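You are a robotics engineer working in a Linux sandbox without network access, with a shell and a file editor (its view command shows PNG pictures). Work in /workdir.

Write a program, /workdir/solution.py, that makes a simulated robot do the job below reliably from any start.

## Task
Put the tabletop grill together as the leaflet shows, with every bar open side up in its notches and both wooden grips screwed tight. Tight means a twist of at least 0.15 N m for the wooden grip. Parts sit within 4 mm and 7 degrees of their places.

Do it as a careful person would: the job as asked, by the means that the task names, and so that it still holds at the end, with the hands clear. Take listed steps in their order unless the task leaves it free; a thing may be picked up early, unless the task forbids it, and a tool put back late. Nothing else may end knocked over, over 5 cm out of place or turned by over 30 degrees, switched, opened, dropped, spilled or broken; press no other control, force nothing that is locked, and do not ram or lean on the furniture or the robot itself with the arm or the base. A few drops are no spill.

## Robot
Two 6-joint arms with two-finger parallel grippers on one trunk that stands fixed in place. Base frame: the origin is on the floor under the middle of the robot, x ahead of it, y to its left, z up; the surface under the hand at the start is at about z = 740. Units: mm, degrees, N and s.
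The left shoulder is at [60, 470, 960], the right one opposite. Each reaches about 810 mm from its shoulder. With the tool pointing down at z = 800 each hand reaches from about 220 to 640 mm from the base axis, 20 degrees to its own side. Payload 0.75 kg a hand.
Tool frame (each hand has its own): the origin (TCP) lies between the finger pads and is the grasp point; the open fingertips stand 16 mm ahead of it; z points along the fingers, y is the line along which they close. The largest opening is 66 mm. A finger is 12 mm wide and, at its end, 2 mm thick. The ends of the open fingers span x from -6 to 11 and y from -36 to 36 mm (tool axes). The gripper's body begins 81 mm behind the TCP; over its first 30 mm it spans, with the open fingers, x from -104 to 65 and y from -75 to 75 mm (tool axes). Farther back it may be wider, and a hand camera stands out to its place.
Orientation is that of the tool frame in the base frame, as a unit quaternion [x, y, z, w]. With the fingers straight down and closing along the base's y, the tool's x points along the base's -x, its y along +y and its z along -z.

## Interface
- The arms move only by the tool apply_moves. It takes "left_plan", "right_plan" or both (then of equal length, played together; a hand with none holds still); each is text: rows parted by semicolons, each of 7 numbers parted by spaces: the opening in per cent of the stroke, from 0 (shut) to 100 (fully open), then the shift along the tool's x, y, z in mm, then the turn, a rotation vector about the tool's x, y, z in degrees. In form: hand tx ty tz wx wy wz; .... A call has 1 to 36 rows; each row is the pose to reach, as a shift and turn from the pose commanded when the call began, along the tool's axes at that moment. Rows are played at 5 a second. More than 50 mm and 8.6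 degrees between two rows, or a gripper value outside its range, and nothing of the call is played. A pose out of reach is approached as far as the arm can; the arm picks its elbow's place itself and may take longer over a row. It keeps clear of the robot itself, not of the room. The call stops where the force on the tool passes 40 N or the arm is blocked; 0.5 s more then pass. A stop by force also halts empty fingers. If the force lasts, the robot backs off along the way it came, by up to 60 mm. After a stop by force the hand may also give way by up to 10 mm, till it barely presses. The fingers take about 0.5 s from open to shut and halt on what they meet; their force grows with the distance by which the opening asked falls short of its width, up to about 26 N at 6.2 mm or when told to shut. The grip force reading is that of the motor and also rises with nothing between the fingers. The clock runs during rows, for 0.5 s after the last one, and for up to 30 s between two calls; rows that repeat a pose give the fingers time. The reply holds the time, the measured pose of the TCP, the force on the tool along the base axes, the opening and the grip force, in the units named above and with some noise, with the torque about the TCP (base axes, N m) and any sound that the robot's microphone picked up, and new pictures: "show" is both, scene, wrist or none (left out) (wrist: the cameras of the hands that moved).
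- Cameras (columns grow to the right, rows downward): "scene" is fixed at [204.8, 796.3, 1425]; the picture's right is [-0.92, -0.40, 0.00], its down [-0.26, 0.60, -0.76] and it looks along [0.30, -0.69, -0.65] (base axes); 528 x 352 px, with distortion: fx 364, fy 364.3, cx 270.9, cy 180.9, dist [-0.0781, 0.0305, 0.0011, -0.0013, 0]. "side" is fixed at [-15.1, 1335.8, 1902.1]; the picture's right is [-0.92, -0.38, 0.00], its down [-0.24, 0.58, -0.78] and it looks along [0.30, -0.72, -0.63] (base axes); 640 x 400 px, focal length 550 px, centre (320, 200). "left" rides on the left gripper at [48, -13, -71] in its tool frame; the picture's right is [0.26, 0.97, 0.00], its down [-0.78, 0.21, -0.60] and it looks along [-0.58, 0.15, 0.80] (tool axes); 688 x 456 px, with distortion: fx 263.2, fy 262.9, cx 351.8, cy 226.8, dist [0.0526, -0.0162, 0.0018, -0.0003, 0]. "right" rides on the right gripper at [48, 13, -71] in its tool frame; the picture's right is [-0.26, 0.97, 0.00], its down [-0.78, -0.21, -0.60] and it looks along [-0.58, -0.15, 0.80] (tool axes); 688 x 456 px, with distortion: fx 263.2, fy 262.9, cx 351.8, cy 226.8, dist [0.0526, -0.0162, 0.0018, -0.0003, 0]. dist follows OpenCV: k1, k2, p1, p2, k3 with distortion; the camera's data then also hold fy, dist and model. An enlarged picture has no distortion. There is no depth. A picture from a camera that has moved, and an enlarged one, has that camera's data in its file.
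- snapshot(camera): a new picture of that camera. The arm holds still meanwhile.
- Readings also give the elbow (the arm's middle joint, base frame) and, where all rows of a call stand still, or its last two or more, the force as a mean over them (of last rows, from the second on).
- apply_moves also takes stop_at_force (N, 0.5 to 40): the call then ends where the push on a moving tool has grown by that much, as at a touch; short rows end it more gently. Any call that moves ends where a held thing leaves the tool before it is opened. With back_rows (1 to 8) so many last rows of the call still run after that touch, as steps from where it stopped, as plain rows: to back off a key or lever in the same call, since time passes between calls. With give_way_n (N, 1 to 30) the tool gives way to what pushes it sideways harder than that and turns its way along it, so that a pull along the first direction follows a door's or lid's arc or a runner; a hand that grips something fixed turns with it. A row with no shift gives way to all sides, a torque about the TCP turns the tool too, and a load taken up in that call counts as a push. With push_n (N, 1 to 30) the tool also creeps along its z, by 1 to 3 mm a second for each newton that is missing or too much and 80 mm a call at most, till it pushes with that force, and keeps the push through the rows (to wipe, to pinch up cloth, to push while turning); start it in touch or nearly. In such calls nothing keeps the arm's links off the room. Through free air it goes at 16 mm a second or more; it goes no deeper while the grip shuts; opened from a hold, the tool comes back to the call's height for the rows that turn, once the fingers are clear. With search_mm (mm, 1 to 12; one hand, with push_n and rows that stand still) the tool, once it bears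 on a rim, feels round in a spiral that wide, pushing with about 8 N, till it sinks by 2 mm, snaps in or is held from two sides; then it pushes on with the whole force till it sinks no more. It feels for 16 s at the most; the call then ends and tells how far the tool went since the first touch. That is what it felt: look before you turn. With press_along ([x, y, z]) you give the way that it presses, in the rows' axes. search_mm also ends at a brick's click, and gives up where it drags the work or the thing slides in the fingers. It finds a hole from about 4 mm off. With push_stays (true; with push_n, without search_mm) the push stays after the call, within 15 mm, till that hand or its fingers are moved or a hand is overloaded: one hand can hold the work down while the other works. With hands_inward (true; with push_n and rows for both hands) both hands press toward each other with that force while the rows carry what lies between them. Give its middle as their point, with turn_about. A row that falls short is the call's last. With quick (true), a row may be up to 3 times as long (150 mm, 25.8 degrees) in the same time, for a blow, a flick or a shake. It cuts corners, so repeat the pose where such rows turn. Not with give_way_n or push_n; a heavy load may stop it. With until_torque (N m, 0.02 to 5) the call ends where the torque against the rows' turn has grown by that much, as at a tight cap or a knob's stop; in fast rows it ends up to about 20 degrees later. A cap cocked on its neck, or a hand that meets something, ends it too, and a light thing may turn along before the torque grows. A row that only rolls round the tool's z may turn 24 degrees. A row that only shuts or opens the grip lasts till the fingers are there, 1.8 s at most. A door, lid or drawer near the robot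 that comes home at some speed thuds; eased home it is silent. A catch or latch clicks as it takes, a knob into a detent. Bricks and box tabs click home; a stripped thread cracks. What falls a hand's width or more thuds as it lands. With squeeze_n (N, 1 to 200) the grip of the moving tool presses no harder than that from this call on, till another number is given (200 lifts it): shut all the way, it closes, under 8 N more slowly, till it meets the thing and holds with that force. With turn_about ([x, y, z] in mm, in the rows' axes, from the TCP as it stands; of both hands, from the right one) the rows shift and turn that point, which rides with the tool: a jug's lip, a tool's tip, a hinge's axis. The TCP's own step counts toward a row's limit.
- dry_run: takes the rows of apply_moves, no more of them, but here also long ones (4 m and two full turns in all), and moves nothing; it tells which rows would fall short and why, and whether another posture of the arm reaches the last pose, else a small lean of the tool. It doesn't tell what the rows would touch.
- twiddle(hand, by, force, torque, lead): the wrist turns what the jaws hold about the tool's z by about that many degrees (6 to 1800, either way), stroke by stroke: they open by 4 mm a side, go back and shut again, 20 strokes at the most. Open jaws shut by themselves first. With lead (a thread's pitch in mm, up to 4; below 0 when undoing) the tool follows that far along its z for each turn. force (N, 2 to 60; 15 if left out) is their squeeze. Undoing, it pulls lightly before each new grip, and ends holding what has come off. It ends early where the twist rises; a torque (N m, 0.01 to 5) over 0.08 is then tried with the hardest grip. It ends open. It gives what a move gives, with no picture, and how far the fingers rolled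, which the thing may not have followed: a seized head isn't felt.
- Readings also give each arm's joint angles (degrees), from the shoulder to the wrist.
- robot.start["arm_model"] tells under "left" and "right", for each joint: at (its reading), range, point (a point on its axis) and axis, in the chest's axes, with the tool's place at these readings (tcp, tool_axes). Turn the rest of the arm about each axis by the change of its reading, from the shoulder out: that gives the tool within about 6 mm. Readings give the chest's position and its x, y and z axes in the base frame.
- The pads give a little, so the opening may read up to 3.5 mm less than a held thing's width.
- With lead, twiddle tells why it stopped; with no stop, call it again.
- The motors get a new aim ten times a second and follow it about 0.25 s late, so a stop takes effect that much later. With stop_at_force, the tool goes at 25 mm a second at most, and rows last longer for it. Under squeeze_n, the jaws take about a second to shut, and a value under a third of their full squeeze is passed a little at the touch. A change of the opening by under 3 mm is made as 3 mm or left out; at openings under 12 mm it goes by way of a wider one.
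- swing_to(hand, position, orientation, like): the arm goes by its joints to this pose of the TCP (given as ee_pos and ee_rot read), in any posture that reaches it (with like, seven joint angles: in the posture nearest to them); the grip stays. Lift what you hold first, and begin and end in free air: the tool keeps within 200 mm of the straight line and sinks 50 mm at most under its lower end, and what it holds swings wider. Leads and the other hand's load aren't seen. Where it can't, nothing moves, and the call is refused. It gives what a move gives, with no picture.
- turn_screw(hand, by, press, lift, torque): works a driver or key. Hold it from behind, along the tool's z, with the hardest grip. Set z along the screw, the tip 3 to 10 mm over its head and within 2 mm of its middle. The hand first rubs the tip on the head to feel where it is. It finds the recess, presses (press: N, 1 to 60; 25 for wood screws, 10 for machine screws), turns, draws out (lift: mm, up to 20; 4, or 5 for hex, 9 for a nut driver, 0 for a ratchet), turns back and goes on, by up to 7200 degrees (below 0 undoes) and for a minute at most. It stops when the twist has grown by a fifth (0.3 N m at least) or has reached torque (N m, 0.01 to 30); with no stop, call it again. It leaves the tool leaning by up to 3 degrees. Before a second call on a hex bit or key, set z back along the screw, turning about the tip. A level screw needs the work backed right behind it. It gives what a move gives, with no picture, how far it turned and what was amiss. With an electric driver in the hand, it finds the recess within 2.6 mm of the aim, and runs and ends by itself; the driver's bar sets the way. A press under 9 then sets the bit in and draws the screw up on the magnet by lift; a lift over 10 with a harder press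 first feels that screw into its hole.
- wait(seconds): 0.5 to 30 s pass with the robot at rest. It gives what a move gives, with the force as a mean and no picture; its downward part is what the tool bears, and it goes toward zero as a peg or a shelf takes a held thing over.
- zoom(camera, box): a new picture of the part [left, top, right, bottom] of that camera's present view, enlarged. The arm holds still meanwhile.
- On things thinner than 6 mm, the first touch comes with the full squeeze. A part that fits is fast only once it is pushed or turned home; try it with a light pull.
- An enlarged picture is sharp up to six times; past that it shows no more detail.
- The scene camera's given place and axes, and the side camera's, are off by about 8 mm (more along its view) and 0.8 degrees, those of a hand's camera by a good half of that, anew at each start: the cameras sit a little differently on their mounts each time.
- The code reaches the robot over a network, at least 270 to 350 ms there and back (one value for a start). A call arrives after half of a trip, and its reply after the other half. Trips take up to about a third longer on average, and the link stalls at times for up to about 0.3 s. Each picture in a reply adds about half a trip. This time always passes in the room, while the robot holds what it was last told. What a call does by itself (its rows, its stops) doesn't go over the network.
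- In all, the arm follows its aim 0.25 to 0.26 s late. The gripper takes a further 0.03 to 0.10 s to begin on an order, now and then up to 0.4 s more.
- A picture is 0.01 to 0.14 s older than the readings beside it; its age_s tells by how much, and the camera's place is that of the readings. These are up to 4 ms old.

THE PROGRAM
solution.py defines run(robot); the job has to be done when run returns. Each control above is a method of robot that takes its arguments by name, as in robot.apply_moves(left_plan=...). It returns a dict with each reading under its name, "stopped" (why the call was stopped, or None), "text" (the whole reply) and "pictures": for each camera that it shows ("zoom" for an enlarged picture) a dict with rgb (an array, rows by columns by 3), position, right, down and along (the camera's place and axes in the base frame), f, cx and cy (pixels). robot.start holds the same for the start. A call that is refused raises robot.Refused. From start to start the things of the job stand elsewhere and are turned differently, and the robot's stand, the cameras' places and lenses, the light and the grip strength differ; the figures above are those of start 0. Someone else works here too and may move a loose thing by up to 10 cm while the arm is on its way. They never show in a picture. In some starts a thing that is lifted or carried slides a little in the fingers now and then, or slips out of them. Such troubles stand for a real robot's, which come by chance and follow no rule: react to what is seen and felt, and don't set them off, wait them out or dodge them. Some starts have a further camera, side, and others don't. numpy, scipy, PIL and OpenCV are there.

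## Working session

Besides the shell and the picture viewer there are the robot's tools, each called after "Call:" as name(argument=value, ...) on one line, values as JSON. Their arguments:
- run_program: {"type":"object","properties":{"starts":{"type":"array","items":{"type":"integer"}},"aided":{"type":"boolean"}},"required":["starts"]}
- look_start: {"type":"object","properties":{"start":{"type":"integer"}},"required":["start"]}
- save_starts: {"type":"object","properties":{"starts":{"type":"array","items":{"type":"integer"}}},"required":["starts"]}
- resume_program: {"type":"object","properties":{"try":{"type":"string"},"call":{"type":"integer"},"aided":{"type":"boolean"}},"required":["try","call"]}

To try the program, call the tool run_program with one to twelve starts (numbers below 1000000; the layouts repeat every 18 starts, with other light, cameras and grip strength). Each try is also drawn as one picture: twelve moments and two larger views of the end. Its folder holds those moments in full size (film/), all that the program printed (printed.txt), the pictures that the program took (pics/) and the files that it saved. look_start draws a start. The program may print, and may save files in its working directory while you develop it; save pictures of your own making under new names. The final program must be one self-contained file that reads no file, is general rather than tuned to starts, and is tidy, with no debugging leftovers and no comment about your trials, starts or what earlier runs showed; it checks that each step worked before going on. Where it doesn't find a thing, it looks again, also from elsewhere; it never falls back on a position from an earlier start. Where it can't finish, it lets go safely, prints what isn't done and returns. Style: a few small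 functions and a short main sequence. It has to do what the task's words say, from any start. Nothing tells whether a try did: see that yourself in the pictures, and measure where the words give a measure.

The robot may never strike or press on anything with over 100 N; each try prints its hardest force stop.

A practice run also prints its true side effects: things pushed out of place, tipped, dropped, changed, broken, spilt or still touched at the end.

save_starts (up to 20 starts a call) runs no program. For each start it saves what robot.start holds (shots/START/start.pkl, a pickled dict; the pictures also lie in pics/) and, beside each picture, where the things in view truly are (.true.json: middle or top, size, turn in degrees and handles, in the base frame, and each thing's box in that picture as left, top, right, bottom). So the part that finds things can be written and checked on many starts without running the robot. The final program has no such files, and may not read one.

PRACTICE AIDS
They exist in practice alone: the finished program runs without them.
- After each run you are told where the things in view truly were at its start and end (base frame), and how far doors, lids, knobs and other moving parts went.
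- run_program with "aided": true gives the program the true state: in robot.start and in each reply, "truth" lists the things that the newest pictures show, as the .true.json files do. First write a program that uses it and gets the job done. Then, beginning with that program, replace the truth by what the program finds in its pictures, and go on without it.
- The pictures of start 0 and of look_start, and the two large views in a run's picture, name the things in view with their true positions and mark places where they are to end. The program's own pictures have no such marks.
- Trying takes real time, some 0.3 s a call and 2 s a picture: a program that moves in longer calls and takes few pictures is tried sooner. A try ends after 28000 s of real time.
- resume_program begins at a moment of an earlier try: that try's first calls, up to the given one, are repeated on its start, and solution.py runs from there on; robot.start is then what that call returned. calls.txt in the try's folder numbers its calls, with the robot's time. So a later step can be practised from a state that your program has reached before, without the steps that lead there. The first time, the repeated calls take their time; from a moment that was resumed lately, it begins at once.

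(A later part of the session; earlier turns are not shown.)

```bash
cd /workdir; cat src/f_search.py src/g_motion.py
```

```text
# ---------------------------------------------------------------- searching

FAR = 650
SLACK, SEATED, ANYHOW = (0.1, 0.1, 0.1, 0.4, 0.4, 0.4), (1.5, 1.5, 1, 2, 2, 1), (6, 6, 4, 6, 6, 4)
LEVEL, FLAT = (0.02, 0.02, 2, 8, 8, 0.05), (0.7, 0.7, 4, 6, 6, 0.7)


class Relief:
    """The height of whatever stands on the table, on a grid of one millimetre."""

    def __init__(self, solids):
        self.maps = {0: np.full((1600, 1000), TABLE, np.float32)}
        for solid in sorted(solids, key=lambda solid: solid[:, 2].max()):
            cv2.fillConvexPoly(self.maps[0], cv2.convexHull(self.cells(solid)), solid[:, 2].max())

    @staticmethod
    def cells(points):
        return np.clip(points[..., :2] + (0.5, 800.5), 0, (999, 1599)).astype(np.int32)

    def room(self, points, margin=0):
        """How far each row of points could sink if all that stands there were wider by margin."""
        if margin not in self.maps:
            self.maps[margin] = cv2.dilate(self.maps[0], cv2.getStructuringElement(cv2.MORPH_ELLIPSE, (2 * margin + 1,) * 2))
        cells = self.cells(points)
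        return (points[..., 2] - self.maps[margin][cells[..., 1], cells[..., 0]]).min(-1)


def relief_of(things, solids=()):
    return Relief([carry(thing.pose, s) for thing in things if not thing.holder for s in thing.shape.solids] + list(solids))


def lowered(relief, shape, poses):
    """The poses at which a shape comes to rest when it is let down from the given ones."""
    return shift(z=-relief.room(carry(poses, shape.skin[::1 + len(shape.skin) // 60]))) @ poses


def edge_scores(picture, shape, poses, blur):
    """A rough match of many poses: it takes all edges that face the camera as seen."""
    some = slice(500 if shape.smooth.mean() > 0.5 else 200)
    ray = -(poses[:, None, :3, 3] @ poses[:, :3, :3]) - shape.points[some]
    a, b = (ray * shape.n1[some]).sum(2), (ray * shape.n2[some]).sum(2)
    facing = np.where(shape.smooth[some], a * b < 0, np.maximum(a, b) >= 0)
    points = carry(poses, shape.points[some])
    normals = picture.normals(points, shape.along[some] @ np.swapaxes(poses[:, :3, :3], 1, 2))
    return picture.rate(picture.project(points), normals * facing[..., None], blur) / (facing.mean(1) + 1e-3)


def edges_of(world, view, thing, *but):
    """The points and directions of a thing's edges that a view should show, in the camera's axes."""
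    pose = world.relative(view, thing)[0]
    shown = visible(view.picture, thing.shape, pose, world.screens(view, thing, *but))
    return carry(pose, thing.shape.points[shown]), thing.shape.along[shown] @ pose[:3, :3].T


def unexplained(world, view, *but):
    """The view's picture without the edges of the things that are known."""
    points = [np.zeros((0, 3))] + [edges_of(world, view, thing, *but)[0] for thing in world.known(*but)]
    return view.picture.without(view.picture.project(np.concatenate(points)))


def borrows(world, thing, views):
    """Whether most of the edges that speak for a thing belong to other things."""
    rates = np.zeros(2)
    for view in views:
        points, along = edges_of(world, view, thing)
        for k, picture in enumerate((view.picture, unexplained(world, view, thing)) if len(points) else ()):
            rates[k] += picture.rate(picture.project(points)[None], picture.normals(points, along)[None], 1)[0]
    return rates[1] < 0.45 * rates[0]


def contrast(picture, kind, poses):
    """How much the colour inside a thing at each pose suits it, and that round it does not."""
    middle, half = kind.core.mean(0), np.ptp(kind.core, axis=0) / 2 + 12 + kind.shape.radius / 6
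    rim = middle + half * np.delete(block((-1, 0, 1), (-1, 0, 1), [0]), 4, 0)
    return picture.tint(carry(poses, kind.core), kind.tint) - 0.5 * picture.tint(carry(poses, rim), kind.tint)


def starting_poses(world, view, kind, relief, area):
    """Resting poses within an area (x, y, radius) at which the picture has the colour of a kind of thing."""
    picture, back, middle, radius = view.picture, inv(camera_of(view)), kind.core.mean(0), kind.shape.radius
    x, y = grid(*(c + np.arange(-area[2], area[2], 3 + radius / 40) for c in area[:2]))
    spots = np.column_stack([x, y, middle[2] - relief.room(np.column_stack([x, y, 0 * x])[:, None])])[(x > 185) & (x < 850)]
    probes = [[0, 0, 0]] if radius < 150 else circle(0, 0, 0, 20, 6)
    spots = spots[picture.tint(carry(back, spots[:, None] + probes), kind.tint) > (0.05 if radius < 150 else -0.3)]
    spots = spots[unhidden(picture, carry(back, spots), world.screens(view))]
    yaws = np.arange(0, 360, max(3.6, 400 / radius))
    turns = np.concatenate([turn("z", yaws[yaws < 360 / (len(kind.spins) if stance[2, 2] > 0.9 else 1)]) @ stance
                            for stance in kind.stances]) @ shift(*-middle)
    poses = [turns[:0]]
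    for level in (spots[:, 2] < TABLE + middle[2] + 20, spots[:, 2] >= TABLE + middle[2] + 20):
        if level.any():
            tints = np.array([contrast(picture, kind, back @ shift(*spots[level].T) @ T) for T in turns])
            j, i = np.unravel_index(np.argsort(-(tints + 0.2 * RANDOM.random(tints.shape)).ravel())[:3000], tints.shape)
            poses.append(shift(*spots[level][i].T) @ turns[j])
    return np.concatenate(poses)


def guesses(world, view, kind, area):
    """A few unlike resting poses that suit the picture's colours and unexplained edges best."""
    picture, back, shape = unexplained(world, view), inv(camera_of(view)), kind.shape
    relief = relief_of(world.known() if kind.grasps else [])
    poses, found = starting_poses(world, view, kind, relief, area), []
    scale = picture.focal[0] / norm(carry(back, np.array([[*area[:2], TABLE]])))
    for size in (3, 2, 1, 1) if len(poses) else ():
        poses = lowered(relief, shape, poses)
        scores = np.concatenate([edge_scores(picture, shape, some, np.ceil(size * scale * 2.5) / 2) for some in batches(back @ poses)])
        found = distinct(poses, scores * (1 + picture.tint(carry(back @ poses, kind.core), kind.tint)), shape, 8 * size, 12 / size)
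        pivots = np.repeat([pose @ shift(*shape.middle) for _, pose in found], 60, 0)
        steps = RANDOM.normal(size=(4, len(pivots))) * size * (np.arange(len(pivots)) % 60 > 0)
        places = shift(*pivots[:, :3, 3].T)
        poses = shift(*steps[:2] * 0.7) @ places @ turn("z", steps[2] * 50 / shape.radius) @ inv(places) @ pivots
        poses = poses @ shift(steps[3] * shape.high[0] / 25) @ shift(*-shape.middle)
    return found[:3]


def distinct(poses, scores, shape, count, apart):
    """The best poses with their scores, leaving out those close to a better one."""
    ends = carry(poses, np.array([shape.middle, shape.high]))
    scores, found = scores.copy(), []
    while len(found) < count and scores.max() > -9:
        best = scores.argmax()
        found.append((scores[best], poses[best]))
        scores[norm(ends - ends[best], axis=2).max(1) < apart] = -9
    return found


def shows_much(world, view, thing):
    pose = world.relative(view, thing)[0]
    return norm(pose[:3, 3]) < FAR and len(edges_of(world, view, thing)[0]) > 0.35 * len(thing.shape.seen_from(inv(pose)[:3, 3]))


def confirm(world, thing, pose, spread, views, needed):
    """Places a thing and refines its pose in the views; returns the evidence for it, if so many of them bear it out."""
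    world.put(thing, pose, spread)
    marks, kind = [], thing.kind
    for view in views:
        fit = shows_much(world, view, thing) and world.fit(view, thing, SLACK)
        if fit:
            marks.append((fit.count, fit.quality, view.picture.tint(carry(fit.pose, kind.core)[None], kind.tint)[0]))
            if fit.quality > 0.8 * kind.least:
                world.learn(view, thing, fit)
    count, quality, tint = np.reshape(marks, (-1, 3)).T
    if (quality > kind.least).sum() < needed or tint.mean() < 0 or count @ (quality - kind.least) < 0:
        return 0
    if overlaps(world, thing) or kind.grasps and spread is not SEATED and borrows(world, thing, views):
        return 0
    return count @ (quality - 0.8 * kind.least) * (0.8 if spread is ANYHOW or pose[2, 2] < 0.9 else 1)


def overlaps(world, thing):
    """Whether a thing would take the room of another of its own sort, part or board."""
    points = carry(thing.pose, thing.shape.skin[::10])
    for other in world.known(thing):
        own = carry(inv(other.where()), points)
        if bool(other.kind.grasps) == bool(thing.kind.grasps) and ((own > other.shape.low) & (own < other.shape.high)).all(1).mean() > 0.15:
            return True
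    return False


def hunt(world, thing, trials, views, needed=1, least=0):
    """Settles on the best of the trials, each a pose, its spread and the view to begin with. True if one suits."""
    thing.pose = None
    before = world.save()
    best = (least, before)
    for pose, spread, first in trials:
        evidence = confirm(world, thing, pose, spread, [first] + [view for view in views if view is not first], needed)
        if evidence > best[0]:
            best = (evidence, world.save())
        world.restore(before)
    world.restore(best[1])
    return thing.pose is not None


def lies_flat(relief, shape, poses):
    """Whether all that is under a shape is level with its underside."""
    points = carry(poses, shape.skin[::1 + len(shape.skin) // 60])
    points[..., 2] = points[..., 2].min(-1, keepdims=True)
    return abs(relief.room(points[..., None, :])).max(-1) < 1.5


def leeway(relief, kind, pose):
    """How far the true pose may be from a guess at which a thing rests."""
    return LEVEL if not kind.grasps else FLAT if lies_flat(relief, kind.shape, pose) else ANYHOW


def trials_in(world, views, kind, area):
    relief = relief_of(world.known())
    found = [(score, pose, view) for view in views for score, pose in guesses(world, view, kind, area)]
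    found.sort(key=lambda guess: -guess[0])
    return [(pose, leeway(relief, kind, pose), view) for score, pose, view in found
            if score > (0.6 if kind.grasps else 0.35) * found[0][0]]


def observe(world, view):
    """Refines the known things that a view shows, and returns those that it bears out."""
    matched = []
    for thing in world.known():
        fit = norm(world.relative(view, thing)[0][:3, 3]) < FAR and world.fit(view, thing, SLACK)
        if fit and fit.count > 25 and fit.quality > thing.kind.least:
            world.learn(view, thing, fit, (2, 2, 2, 3, 3, 2) if thing.kind.grasps else (0, 0, 1, 3, 3, 0))
            matched.append(thing)
            thing.misses = 0
        elif fit and fit.count > 60 and shows_much(world, view, thing):
            thing.misses += 1
    return matched


# ---------------------------------------------------------------- moving

HOME = np.array([10, -20, 100, 0, 90, 0.0])
HAND_BALLS = np.array([[0, 0, -200, 55], [0, 0, -145, 55], [0, 0, -95, 80], [-85, 0, -115, 42], [55, 0, -80, 38],
                       [0, 0, -45, 62], [0, 0, 0, 40]])
TRUNK = [block((0, 183), (-585, 585), (TABLE, 848))] + [lathe(*shoulder(side)[:2], [(radius, TABLE), (radius, top)])
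                                                        for side in (-1, 1) for radius, top in ((115, 920), (75, 1100))]


class Trouble(Exception):
    """A step that did not go as planned."""


@functools.lru_cache(None)
def hand_points(width):
    solids = gripper_solids(width)
    return np.concatenate([skin(solids[:2], 4), skin(solids[2:], 14)])


def bulk(arm):
    """Points on the hand and on what it holds, in the tool's axes."""
    if arm.held:
        return np.concatenate([hand_points(round(arm.width)), carry(arm.held.pose, arm.held.shape.skin)])
    return hand_points(round(max(arm.width, arm.opening)))


def obstacles(world, *but):
    return relief_of(world.known(*but), TRUNK + world.barriers)


def balls(arm, q):
    """Spheres round the forearm, the hand and what it holds."""
    frames, own = links(arm.side, q), HAND_BALLS
    if arm.held:
        own = np.concatenate([own, np.insert(carry(arm.held.pose, arm.held.kind.core), 3, 25, 1)])
    forearm = shift(z=np.arange(0, 300, 60))[:, :3, 3]
    return np.concatenate([carry(frames[2], forearm), carry(frames[5], own[:, :3])], -2), np.r_[[45] * 5, own[:, 3]]


def arm_gap(arm, q, other, other_q):
    (a, ra), (b, rb) = balls(arm, q), balls(other, other_q)
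    return (norm(a[..., :, None, :] - b[..., None, :, :], axis=-1) - ra[:, None] - rb).min((-1, -2))


def order(world, control, **arguments):
    """Calls one of the robot's controls and takes the readings."""
    try:
        reply = getattr(world.robot, control)(**arguments)
    except world.robot.Refused as refusal:
        raise Trouble(refusal)
    for arm in world.arms:
        arm.read(reply)
    return reply


def note_stop(arm, reply):
    """After a stop, or a pose out of reach, the commanded pose is no longer known well."""
    reason = reply["stopped"] or ("out of reach" in reply["text"] and "a pose was out of reach")
    if reason:
        arm.aim, arm.sense, arm.adrift = arm.q + lead(arm, arm.q, 0), np.zeros(6), True
        if arm.held and "left the tool" in reason:
            arm.held.lose()
    return reason


def lead(arm, q, sense):
    """How far ahead of each joint its aim lies while it turns in this sense. The shoulder's grows with its load."""
    load = 0.68 * np.sin((q[1] + 11) * DEG) + 0.41 * np.sin((q[1] + q[2]) * DEG)
    play, sag = arm.trim + [[0.13, 0.47 + 0.78 * load, 0.4, 0.17, 0.17, 0.12], [0, 1.68 * load, 0.33, 0, 0.1, 0]]
    return sense * play - sag


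def swing(world, arm, q):
    """Goes to joint angles by the robot's own means, after which the commanded pose is known."""
    aim = q + lead(arm, q, 0)
    T = forward(arm.side, aim)
    reply = order(world, "swing_to", hand=arm.name, position=T[:3, 3].tolist(), like=np.insert(q, 2, 0).tolist(),
                  orientation=Rotation.from_matrix(T[:3, :3]).as_quat().tolist())
    arm.aim, arm.sense, arm.adrift = aim, np.zeros(6), False
    if note_stop(arm, reply):
        raise Trouble(reply["stopped"])


def command(world, arm, aims, **options):
    """Sends joint aims as rows; returns why the robot stopped, if it did."""
    for first in range(0, len(aims), 22):
        part = np.array(aims[first:first + 22])
        steps = step_of(inv(forward(arm.side, arm.aim)) @ forward(arm.side, part))
        rows = ";".join(" ".join(f"{v:.3f}" for v in (arm.opening / OPEN * 100, *step[3:], *step[:3])) for step in steps)
        reply = order(world, "apply_moves", **{arm.name + "_plan": rows}, **options)
        arm.aim = part[-1]
        if reason := note_stop(arm, reply):
            return reason


def between(arm, start, end, stride=45.0):
    """Joint angles on the way from start to end, at most stride apart."""
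    T = forward(arm.side, np.linspace(start, end, 9))
    steps = step_of(inv(T[:-1]) @ T[1:])
    count = 8 * max(norm(steps[:, 3:], axis=1).max() / stride, norm(steps[:, :3], axis=1).max() / 7.5)
    return list(np.linspace(start, end, int(count) + 2)[1:])


def follow(world, arm, path, onward=False):
    """Goes along joint angles, each joint led by as much as it trails. onward builds on the lead that it has now."""
    at, aims = arm.q, [arm.aim]
    extra = onward * (arm.aim - at - lead(arm, at, arm.sense))
    for q in path:
        moves = abs(q - at) > 0.03
        arm.sense, at = np.where(moves, np.sign(q - at), arm.sense), np.where(moves, q, at)
        aims += between(arm, aims[-1], at + lead(arm, at, arm.sense) + extra)
    world.drift(arm, abs(np.diff([arm.q, *path], axis=0)).sum(0))
    if reason := command(world, arm, aims[1:] + aims[-1:] * (not onward)):
        raise Trouble(reason)


def line(arm, start, end, stride):
    step = step_of(inv(start) @ end)
    count = int(max(norm(step[3:]) / stride, norm(step[:3]) / 5)) + 1
    return list(arm.joints(start @ frame(np.outer(np.arange(1, count + 1) / count, step))))


def nudge(world, arm, tool, marks, least=0.55):
    """A short step that brings marks (tool axes) to where they are at a tool pose.
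    Shoulder and elbow have much play, so they turn back only for more than least degrees."""
    points, twists, weights = carry(arm.tool(), marks), arm.tool_slopes(arm.q)[:, :6].T, (1, 1, 0.5)
    J = ((np.cross(twists[:, None, :3] * DEG, points) + twists[:, None, 3:]) * weights).reshape(6, -1).T
    error = ((carry(tool, marks) - points) * weights).ravel()
    if abs(error).max() > 60:
        raise Trouble("the hand is far from its place")
    step = np.linalg.lstsq(J, error, rcond=None)[0]
    free = (step * arm.sense >= 0) | (abs(step) > (0, least, least, 0, 0, 0))
    follow(world, arm, [arm.q + np.linalg.lstsq(J * free, error, rcond=None)[0]], onward=True)


def settle(world, arm, tool, marks, within):
    """Corrects in free air until the marks are at their places."""
    for _ in range(4):
        if norm((carry(arm.tool(), marks) - carry(tool, marks)) * (1, 1, 0.3), axis=1).max() < within:
            break
        nudge(world, arm, tool, marks)


def is_in_way(arm, path, other):
    return arm_gap(arm, np.array(path), other, other.q).min() < 15


def way(world, arm, goal, relief):
    """The lowest clear path to joint angles, if there is one: straight up, across by the joints, straight down."""
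    points, ends, other = bulk(arm), arm.tool(np.array([arm.q, goal])), world.other(arm)
    heights = (0, 25, 50, 80, 120, 170, 230, 300)
    for up, down in sorted(itertools.product(heights, heights), key=sum):
        rise = line(arm, ends[0], shift(z=up) @ ends[0], 15) if up else [arm.q]
        fall = line(arm, ends[1], shift(z=down) @ ends[1], 25)[::-1] if down else []
        across = between(arm, rise[-1], (fall + [goal])[0], 15)
        path = rise + across[2::3] + fall + [goal]
        if joint_room(np.array(path)).min() < -6 or other.held and goal is not HOME and is_in_way(arm, path, other):
            continue
        if relief.room(carry(arm.tool(np.array(rise[-1:] + across)), points), 10).min() > 12:
            return path


def travel(world, arm, goal):
    """Goes to joint angles through free air; the other arm makes room unless it holds something."""
    if arm.adrift:
        arm.adrift = False
        swing(world, arm, arm.joints(shift(z=20) @ arm.tool()).clip(JOINT_LOW - 3, JOINT_HIGH))
    other, path = world.other(arm), way(world, arm, goal, obstacles(world))
    if path is None:
        raise Trouble("no clear way")
    if goal is not HOME and norm(other.q - HOME) > 5 and is_in_way(arm, path, other):
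        travel(world, other, HOME)
    follow(world, arm, path)
    miss = (arm.q - goal).clip(-0.5, 0.5) * (abs(path[0] - goal) > 3)
    arm.trim += 0.15 * np.array([-arm.sense * miss, miss])


def set_opening(world, arm, opening, **options):
    """Lets the arm go slack where it is and moves the fingers."""
    arm.opening, arm.sense = opening, 0.5 * arm.sense
    aims = between(arm, arm.aim, arm.q + lead(arm, arm.q, arm.sense))
    command(world, arm, aims + aims[-1:], **options)
```

```bash
cd /workdir; cat src/h_look.py src/i_plan.py
```

```text
# ---------------------------------------------------------------- looking

def viewpoint(world, arm, points, distances, elevations, unlike, thing=None):
    """Joint angles from which a hand camera sees the points well, and from another side than the directions unlike."""
    count, centre, other = 4000, points.mean(0), world.other(arm)
    azimuth, spin = RANDOM.uniform(-180, 180, (2, count))
    distance, elevation, pitch = (RANDOM.uniform(*ends, count) for ends in (distances, elevations, (14, 28)))
    cameras = (shift(*centre) @ turn("z", azimuth) @ turn("y", 90 - elevation) @ shift(z=distance) @ turn("x", 180)
               @ turn("z", spin) @ turn("x", -pitch))
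    q = arm.joints(cameras @ inv(arm.lens()))
    costs = abs(q - arm.q).max(1) / 300 + abs(q[:, 3]) / 200 + distance / 500
    for direction in unlike:
        costs += np.maximum(0, unit(cameras[:, :3, 3] - centre) @ direction) ** 3
    costs[(joint_room(q) < 3) | (arm_gap(arm, q, other, other.q) < 25)] = np.inf
    relief, best = obstacles(world), (np.inf, None)
    for k in np.argsort(costs)[:150]:
        if costs[k] < best[0] and relief.room(carry(arm.tool(q[k]), bulk(arm)), 10) > 25:
            view = View(arm.sample, arm, q[k], arm.width)
            seen = unhidden(view.picture, carry(inv(camera_of(view)), points), world.screens(view, thing))
            cost = costs[k] + 3 * (1 - len(seen) / len(points))
            if cost < best[0] and way(world, arm, q[k], relief):
                best = (cost, q[k])
    return best[1]


def take_picture(world, arm, points=None):
    """A picture by a hand camera, enlarged round the points if some are given."""
    order(world, "wait", seconds=0.5)
    if points is None:
        data = world.robot.snapshot(camera=arm.name)["pictures"][arm.name]
    else:
        pixels = arm.sample.project(carry(inv(arm.tool() @ arm.lens()), points)).clip(0, arm.sample.size)
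        size = arm.sample.size * np.clip(((np.ptp(pixels, axis=0) + 24) / arm.sample.size).max(), 0.2, 0.9)
        corner = ((pixels.min(0) + pixels.max(0) - size) / 2).clip(0, arm.sample.size - size)
        data = world.robot.zoom(camera=arm.name, box=np.r_[corner, corner + size].round().tolist())["pictures"]["zoom"]
    return View(Picture(data, arm.cast), arm, inverse(arm.side, shift(*-arm.bias) @ arm.given_tool(data)), arm.width)


def sight(view, point):
    return unit(camera_of(view)[:3, 3] - point)


def look_over(world, arm, area, earlier, enlarge=True):
    """A list with a view of an area (x, y, radius) from another side than the earlier views; empty if there is none."""
    points = np.concatenate([circle(*area[:2], 0, share * area[2], 8)[1:] for share in (0.5, 1)])
    points[:, 2] = np.maximum(TABLE + 20, 3 - relief_of(world.known()).room(points[:, None], 10))
    unlike = [sight(view, points.mean(0)) for view in earlier]
    q = viewpoint(world, arm, points, (1.2 * area[2] + 120, 1.6 * area[2] + 240), (45, 85), unlike)
    if q is None:
        return []
    travel(world, arm, q)
    return [take_picture(world, arm, np.concatenate([points, points - (0, 0, 25)]) if enlarge else None)]


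def looker(world, y):
    """The arm on that side, unless its hand is full."""
    arm = world.arms[int(y < 0)]
    return world.other(arm) if arm.held and abs(y) < 250 else arm


def free_seats(world, kind):
    """Places made for a kind of part, on the boards or in the grill."""
    boards = [(world.box, kind.seats), (world.rack, RACK_SEATS if kind is GRILL_BAR else ()),
              (world.board, HOLDER_SEATS if kind is NOTCHED_BEARER else PEG_SEATS if kind is WOODEN_GRIP else ())]
    seats = [board.pose @ seat for board, seats in boards if board.pose is not None for seat in seats]
    return [seat for seat in seats if not any(is_at(thing, seat, 10) for thing in world.known() if thing.kind is kind)]


def is_at(thing, place, within):
    """Whether a thing sits within so many millimetres, and twice as many degrees, of a place."""
    if thing.pose is None or thing.holder:
        return False
    step = step_of(inv(place @ shift(*thing.shape.middle)) @ thing.pose @ thing.kind.spins @ shift(*thing.shape.middle))
    ends = step[:, :3] * np.maximum(0.5, np.array([0, 1, 1]) * thing.shape.high[0] * DEG) * (1, 1, len(thing.kind.spins) < 3)
    gaps = np.maximum(norm(step[:, 3:] * (0.8, 0.8, 1), axis=1), norm(ends, axis=1))
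    return bool(((gaps < within) & (abs(step[:, 2]) < 20)).any())


def verify(world, thing, guess, views):
    """Takes a closer look from another side at what may be a thing. True if both sides agree on its pose."""
    kind, centre = thing.kind, carry(guess, thing.shape.middle[None])[0]
    close = look_over(world, looker(world, centre[1]), (*centre[:2], thing.shape.radius + 25), views[-1:])
    for view in close:
        observe(world, view)
    relief = relief_of(world.known() if kind.grasps else [])
    turns = (turn("z", heading(guess)) @ BOTH_WAYS[:, None] @ kind.stances).reshape(-1, 4, 4)
    poses = [guess, *lowered(relief, thing.shape, shift(*centre) @ turns @ shift(*-thing.shape.middle))]
    trials = [(pose, leeway(relief, kind, pose), view) for view in close for pose in poses]
    return hunt(world, thing, trials + trials_in(world, close, kind, (*centre[:2], 60)), views + close, needed=2)


def discover(world, thing, views, area):
    """Tries to find a lost thing anywhere in an area of the last view. True if it is found."""
    before = world.save()
    if not hunt(world, thing, trials_in(world, views[-1:], thing.kind, area), views):
        return False
    guess = thing.pose
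    world.restore(before)
    return verify(world, thing, guess, views)


def search(world, things, views, area):
    """Tries to find lost things in the views, first in their seats and then anywhere in an area."""
    for anywhere in (False, True):
        failed = []
        for thing in things:
            if thing.pose is None and thing.kind.name not in failed:
                seats = [(seat, SEATED, view) for view in views[-1:] for seat in free_seats(world, thing.kind)]
                if not (discover(world, thing, views, area) if anywhere else hunt(world, thing, seats, views)):
                    failed.append(thing.kind.name)


def find(world, things):
    """Looks for lost things round where they were last, each place from two sides, and then all over the table."""
    places = [(*place, 170) for place in dict.fromkeys(thing.last for thing in things if thing.pose is None)]
    everywhere = [(x, y, 170) for x in (340, 560) for y in range(-500, 501, 200)]
    everywhere.sort(key=lambda area: min((np.hypot(area[0] - x, area[1] - y) for x, y, _ in places), default=0))
    for area in places + everywhere:
        arm, views = looker(world, area[1]), []
        for _ in range(2):
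            if all(thing.pose is not None for thing in things):
                return
            for view in look_over(world, arm, area, views):
                views.append(view)
                observe(world, view)
                search(world, things, views, (*area[:2], area[2] + 60))


def relocate(world, thing, guesses, views):
    """Finds a thing anew: at one of the guesses (pose, spread), in the views, or by looking round. What is on it goes along."""
    riders = [(part, inv(thing.pose) @ part.pose) for part in world.riders(thing)]
    for lost in [thing] + [part for part, _ in riders]:
        lost.lose()
    for view in views:
        observe(world, view)
    if not hunt(world, thing, [(*guess, view) for view in views[-1:] for guess in guesses], views):
        search(world, [thing], views, (*thing.last, 150))
        find(world, [thing])
    if thing.pose is None:
        raise Trouble(f"the {thing.kind.name} is not to be seen")
    for part, pose in riders:
        world.put(part, thing.pose @ pose, SEATED)


def reexamine(world, thing, earlier):
    """Takes a close look at a thing that has not shown where it should, and looks for it if it is not there."""
    close = look_over(world, looker(world, thing.pose[1, 3]), (*thing.pose[:2, 3], min(170, thing.shape.radius + 25)), earlier)
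    if close and thing not in observe(world, close[0]):
        relocate(world, thing, [(thing.pose, ANYHOW if thing.kind.grasps else LEVEL)], close)


def inspect(world):
    """Looks at the grill from two sides."""
    views, shown, matched = [], [], []
    for arm in world.arms:
        for view in look_over(world, arm, (*world.box.pose[:2, 3], 150), views):
            views.append(view)
            matched += observe(world, view)
            shown += [part for part in world.riders(world.box) if shows_much(world, view, part)]
    for thing in [world.box] + world.riders(world.box):
        if thing not in matched and (thing in shown or thing is world.box):
            reexamine(world, thing, views)


def find_boards(world, views):
    """The boards are told apart by what lies on them. That also matches one place on, or turned, so the bare outline decides."""
    mix_ups = {world.rack: (RACK, shift(y=[-30, 0, 30])),
               world.board: (BOARD, [*shift(y=[-38, 0, 38]), *shift(y=[112, 150, 188]) @ turn("z", 180)])}
    for board in (world.box, world.rack, world.board):
        before, kind = world.save(), board.kind
        if board.pose is None and hunt(world, board, trials_in(world, views, kind, (500, 0, 560)), views, least=200):
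            if board in mix_ups:
                bare, steps = mix_ups[board]
                trials = [(board.pose @ step, LEVEL, view) for view in views if shows_much(world, view, board) for step in steps]
                world.restore(before)
                board.kind = kind._replace(shape=bare, tint=ANY_COLOUR)
                if not hunt(world, board, trials, views):
                    board.kind = kind
    return all(board.pose is not None for board in world.things[:3])


def survey(world):
    """Learns how the cameras sit and finds the firebox, the boards and the parts."""
    world.barriers = [block((150, 999), (-800, 800), (TABLE, 860)), block((620, 999), (-800, 800), (TABLE, 1010))]
    for arm in world.arms:
        swing(world, arm, HOME)
    views = []
    for attempt in range(3):
        for arm in world.arms:
            own = [view for view in views if view.arm is arm]
            for y in (0, 380, 0, 330):
                own += look_over(world, arm, (480, -y * arm.side, 170), own[-2::-2], enlarge=False)
            views = [view for view in views if view.arm is not arm] + own
            if world.box.pose is None:
                world.learn_mount(arm, [view.picture for view in own])
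        if find_boards(world, views):
            break
    if world.box.pose is None:
        raise Trouble("the firebox is not to be seen")
    world.barriers = leaflet_room(world.box)
    world.table = table_top(world, views)
    parts = world.things[3:]
    for thing in parts:
        hunt(world, thing, [(seat, SEATED, views[0]) for seat in free_seats(world, thing.kind)[len(thing.kind.seats):]], views)
        board = world.rack if thing.kind is GRILL_BAR else world.board
        thing.last = thing.last if board.pose is None else tuple(board.pose[:2, 3])
    find(world, parts)


def table_top(world, views):
    """Points that are surely on the table: under the boards, and from there to its near edge, where that shows."""
    corners = np.concatenate([carry(board.pose, board.shape.corners)[:, :2] for board in world.known()])
    xs, scores = corners[:, 0].min() - np.arange(0, 160, 2), 0
    for view in views:
        picture, back = unexplained(world, view), inv(camera_of(view))
        points = carry(back, block(xs, np.arange(-550, 551, 10), [TABLE])).reshape(len(xs), -1, 3)
        normals = picture.normals(points, back[:3, 1]) * picture.shows(points)[..., None]
        scores = scores + picture.rate(picture.project(points), normals, 1.5)
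    edge = xs[np.argmax(scores > max(0.25, 0.8 * scores.max()))]
    return np.concatenate([corners, np.column_stack([np.full(len(corners), edge), corners[:, 1]])])


def leaflet_room(box):
    """Steps that enclose the leaflet, which leans back behind the firebox."""
    x, y = carry(box.pose, FIREBOX.corners)[:, 0].max() + 55, box.pose[1, 3]
    return [block((x + 30 * k, 999), (y - 250, y + 250), (TABLE, TABLE + 52 * (k + 1))) for k in range(5)]


# ---------------------------------------------------------------- planning grasps

RELAY_COST = 9
HOVER = shift(z=-75)
FLOORS = TABLE + np.array([0, 8, 17, 50])
Step = collections.namedtuple("Step", "cost arm grasp board place final")


def as_grasped(kind, pose):
    """The pose that grasps go by: a round part's spin is free, and the fingers roll a channel up from its side."""
    lean = np.degrees(np.arctan2(pose[2, 1], pose[2, 2]))
    if kind.spins is ALL_ROUND and pose[2, 2] < 0.95:
        return pose @ turn("z", np.degrees(np.arctan2(pose[2, 1], pose[2, 0])))
    if (kind is GRILL_BAR or kind is GREASE_GUTTER) and 46 < abs(lean) < 110:
        wall = shift(0, (kind.shape.high[1] - 0.7) * np.sign(lean), kind.shape.high[2] - 4)
        return pose @ wall @ turn("x", 46 * np.sign(lean) - lean) @ inv(wall)
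    return pose


def tool_costs(arm, tools, opening, relief):
    """How awkward each tool pose is; infinite where it is out of reach or the hand has no room.
    A stretched arm cannot make fine moves."""
    costs = np.full(tools.shape[:-2], np.inf)
    able = tools[tools[..., 2, 2] < -0.55]
    q, lifted, drawn = (arm.joints(T) for T in (able, shift(z=30) @ able, able @ HOVER))
    room = np.min([joint_room(q), joint_room(lifted) + 3, joint_room(drawn) + 3], 0)
    awkward = 8 / (abs(room) + 2) + (np.maximum(0, 52 - q[:, 2]) / 6) ** 2 + 6 * (1 + able[:, 2, 2] + able[:, 2, 1] ** 2)
    costs[tools[..., 2, 2] < -0.55] = np.where(room > 0, awkward, np.inf)
    for some in batches(np.argwhere(costs < np.inf)):
        hands = carry(tools[tuple(some.T)], hand_points(opening))
        drawn = carry(tools[tuple(some.T)] @ HOVER, hand_points(OPEN)[::8])
        blocked = (relief.room(hands, 1) < 1.5) | (relief.room(drawn, 3) < 1.5)
        costs[tuple(some.T)] += np.where(blocked, np.inf, (relief.room(hands, 3) < 1.5) * 2.0 + (relief.room(hands, 8) < 3))
    return costs


def best_tools(arm, kind, poses, grasp, relief):
    """For each pose of a part, the least awkward tool pose for a grasp, and its cost."""
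    tools = poses[:, None] @ kind.spins @ grasp.tool
    costs = tool_costs(arm, tools, grasp.opening, relief)
    costs += abs(arm.joints(tools)[..., 5]) / 300
    return tools[np.arange(len(poses)), costs.argmin(1)], costs.min(1)


def level_places(world, kind, stance, relief):
    """Places with a flat and free floor for a part, most of them midway between the arms."""
    count, outline = 4000, ConvexHull(world.table).equations
    x, y, yaw = RANDOM.uniform(230, 650, count), RANDOM.normal(0, 220, count), RANDOM.uniform(0, 360, count)
    poses = lowered(relief, kind.shape, shift(x, y) @ turn("z", yaw) @ stance)
    points = carry(poses, kind.shape.skin[::1 + len(kind.shape.skin) // 60])
    points[..., 2] = points[..., 2].min(1, keepdims=True)
    free = lies_flat(relief, kind.shape, poses) & (relief.room(points, 10) > -1) & (abs(points[:, :1, 2] - FLOORS).min(1) < 1.5)
    on_table = (points[..., :2] @ outline[:, :2].T + outline[:, 2]).max((1, 2)) < -25
    return list(poses[free & on_table][:160])


def relay_places(world, kind, relief):
    """Where a part can be set down to be taken anew."""
    if kind is GRILL_BAR or kind is NOTCHED_BEARER:
        return np.reshape(free_seats(world, kind), (-1, 4, 4))
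    x, yaw = grid(np.arange(-60, 61, 30), (70, 90, 110))
    bridges = list(world.box.pose @ shift(x, 17.5, 95) @ turn("z", yaw)) if kind is GREASE_GUTTER else []
    stances = kind.stances if kind.spins is ALL_ROUND else ONE_WAY
    return np.reshape(sum((level_places(world, kind, stance, relief) for stance in stances), bridges), (-1, 4, 4))


def step_to(world, cost, arm, grasp, target, final=False):
    """A step whose target goes by the board that bears it."""
    board = next((board for board in world.known() if not board.kind.grasps and board.bears(target)), world.box)
    return Step(cost, arm, grasp, board, inv(board.pose) @ target, final)


def route(world, thing, goal, ahead=False):
    """The first step of the cheapest way to bring a part to its goal, with up to three relays. After failures other ways
    get a chance. A part that is made ready ahead of its turn has to wait beside the firebox."""
    kind, relief = thing.kind, obstacles(world, thing)
    ways = [(arm, grasp) for arm in world.arms for grasp in kind.grasps]
    if thing.holder:
        ways.append((thing.holder, thing.grasp._replace(tool=inv(thing.pose))))

    def costs_at(poses):
        return np.array([best_tools(arm, kind, poses, grasp, relief)[1] for arm, grasp in ways])

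    own = np.array([grasp.cost for _, grasp in ways]) + 2 * thing.failures * RANDOM.random(len(ways))
    last_leg = costs_at(goal[None])[:, 0]
    if kind is WOODEN_GRIP:
        last_leg += [0 if grasp.tool[2, 2] < -0.99 else np.inf for _, grasp in ways]
    if thing.holder:
        begin = np.r_[np.full(len(ways) - 1, np.inf), 0]
    else:
        begin = costs_at(as_grasped(kind, thing.pose)[None])[:, 0] + own
    direct = last_leg + (np.inf if ahead and (thing.holder or world.box.bears(thing.pose)) else 0)
    onward, targets = direct, np.array([goal] * len(ways))
    places = relay_places(world, kind, relief) if (begin + direct).min() > RELAY_COST + 3 else []
    if len(places):
        at_places = costs_at(places)
        rest = (at_places + (own + last_leg)[:, None]).min(0) + np.where(ahead & world.box.bears(places), np.inf, 0)
        for _ in range(3):
            by_relay = at_places + rest + RELAY_COST
            rest = np.minimum(rest, (at_places + (own + by_relay.min(1))[:, None]).min(0))
        onward = np.minimum(direct, by_relay.min(1))
        targets[onward < direct] = places[by_relay.argmin(1)][onward < direct]
    best = (begin + onward).argmin()
    arm, grasp = ways[best]
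    target = best_tools(arm, kind, targets[[best]], grasp, relief)[0][0] @ inv(grasp.tool)
    return step_to(world, (begin + onward)[best], arm, grasp, target, onward[best] == direct[best])
```

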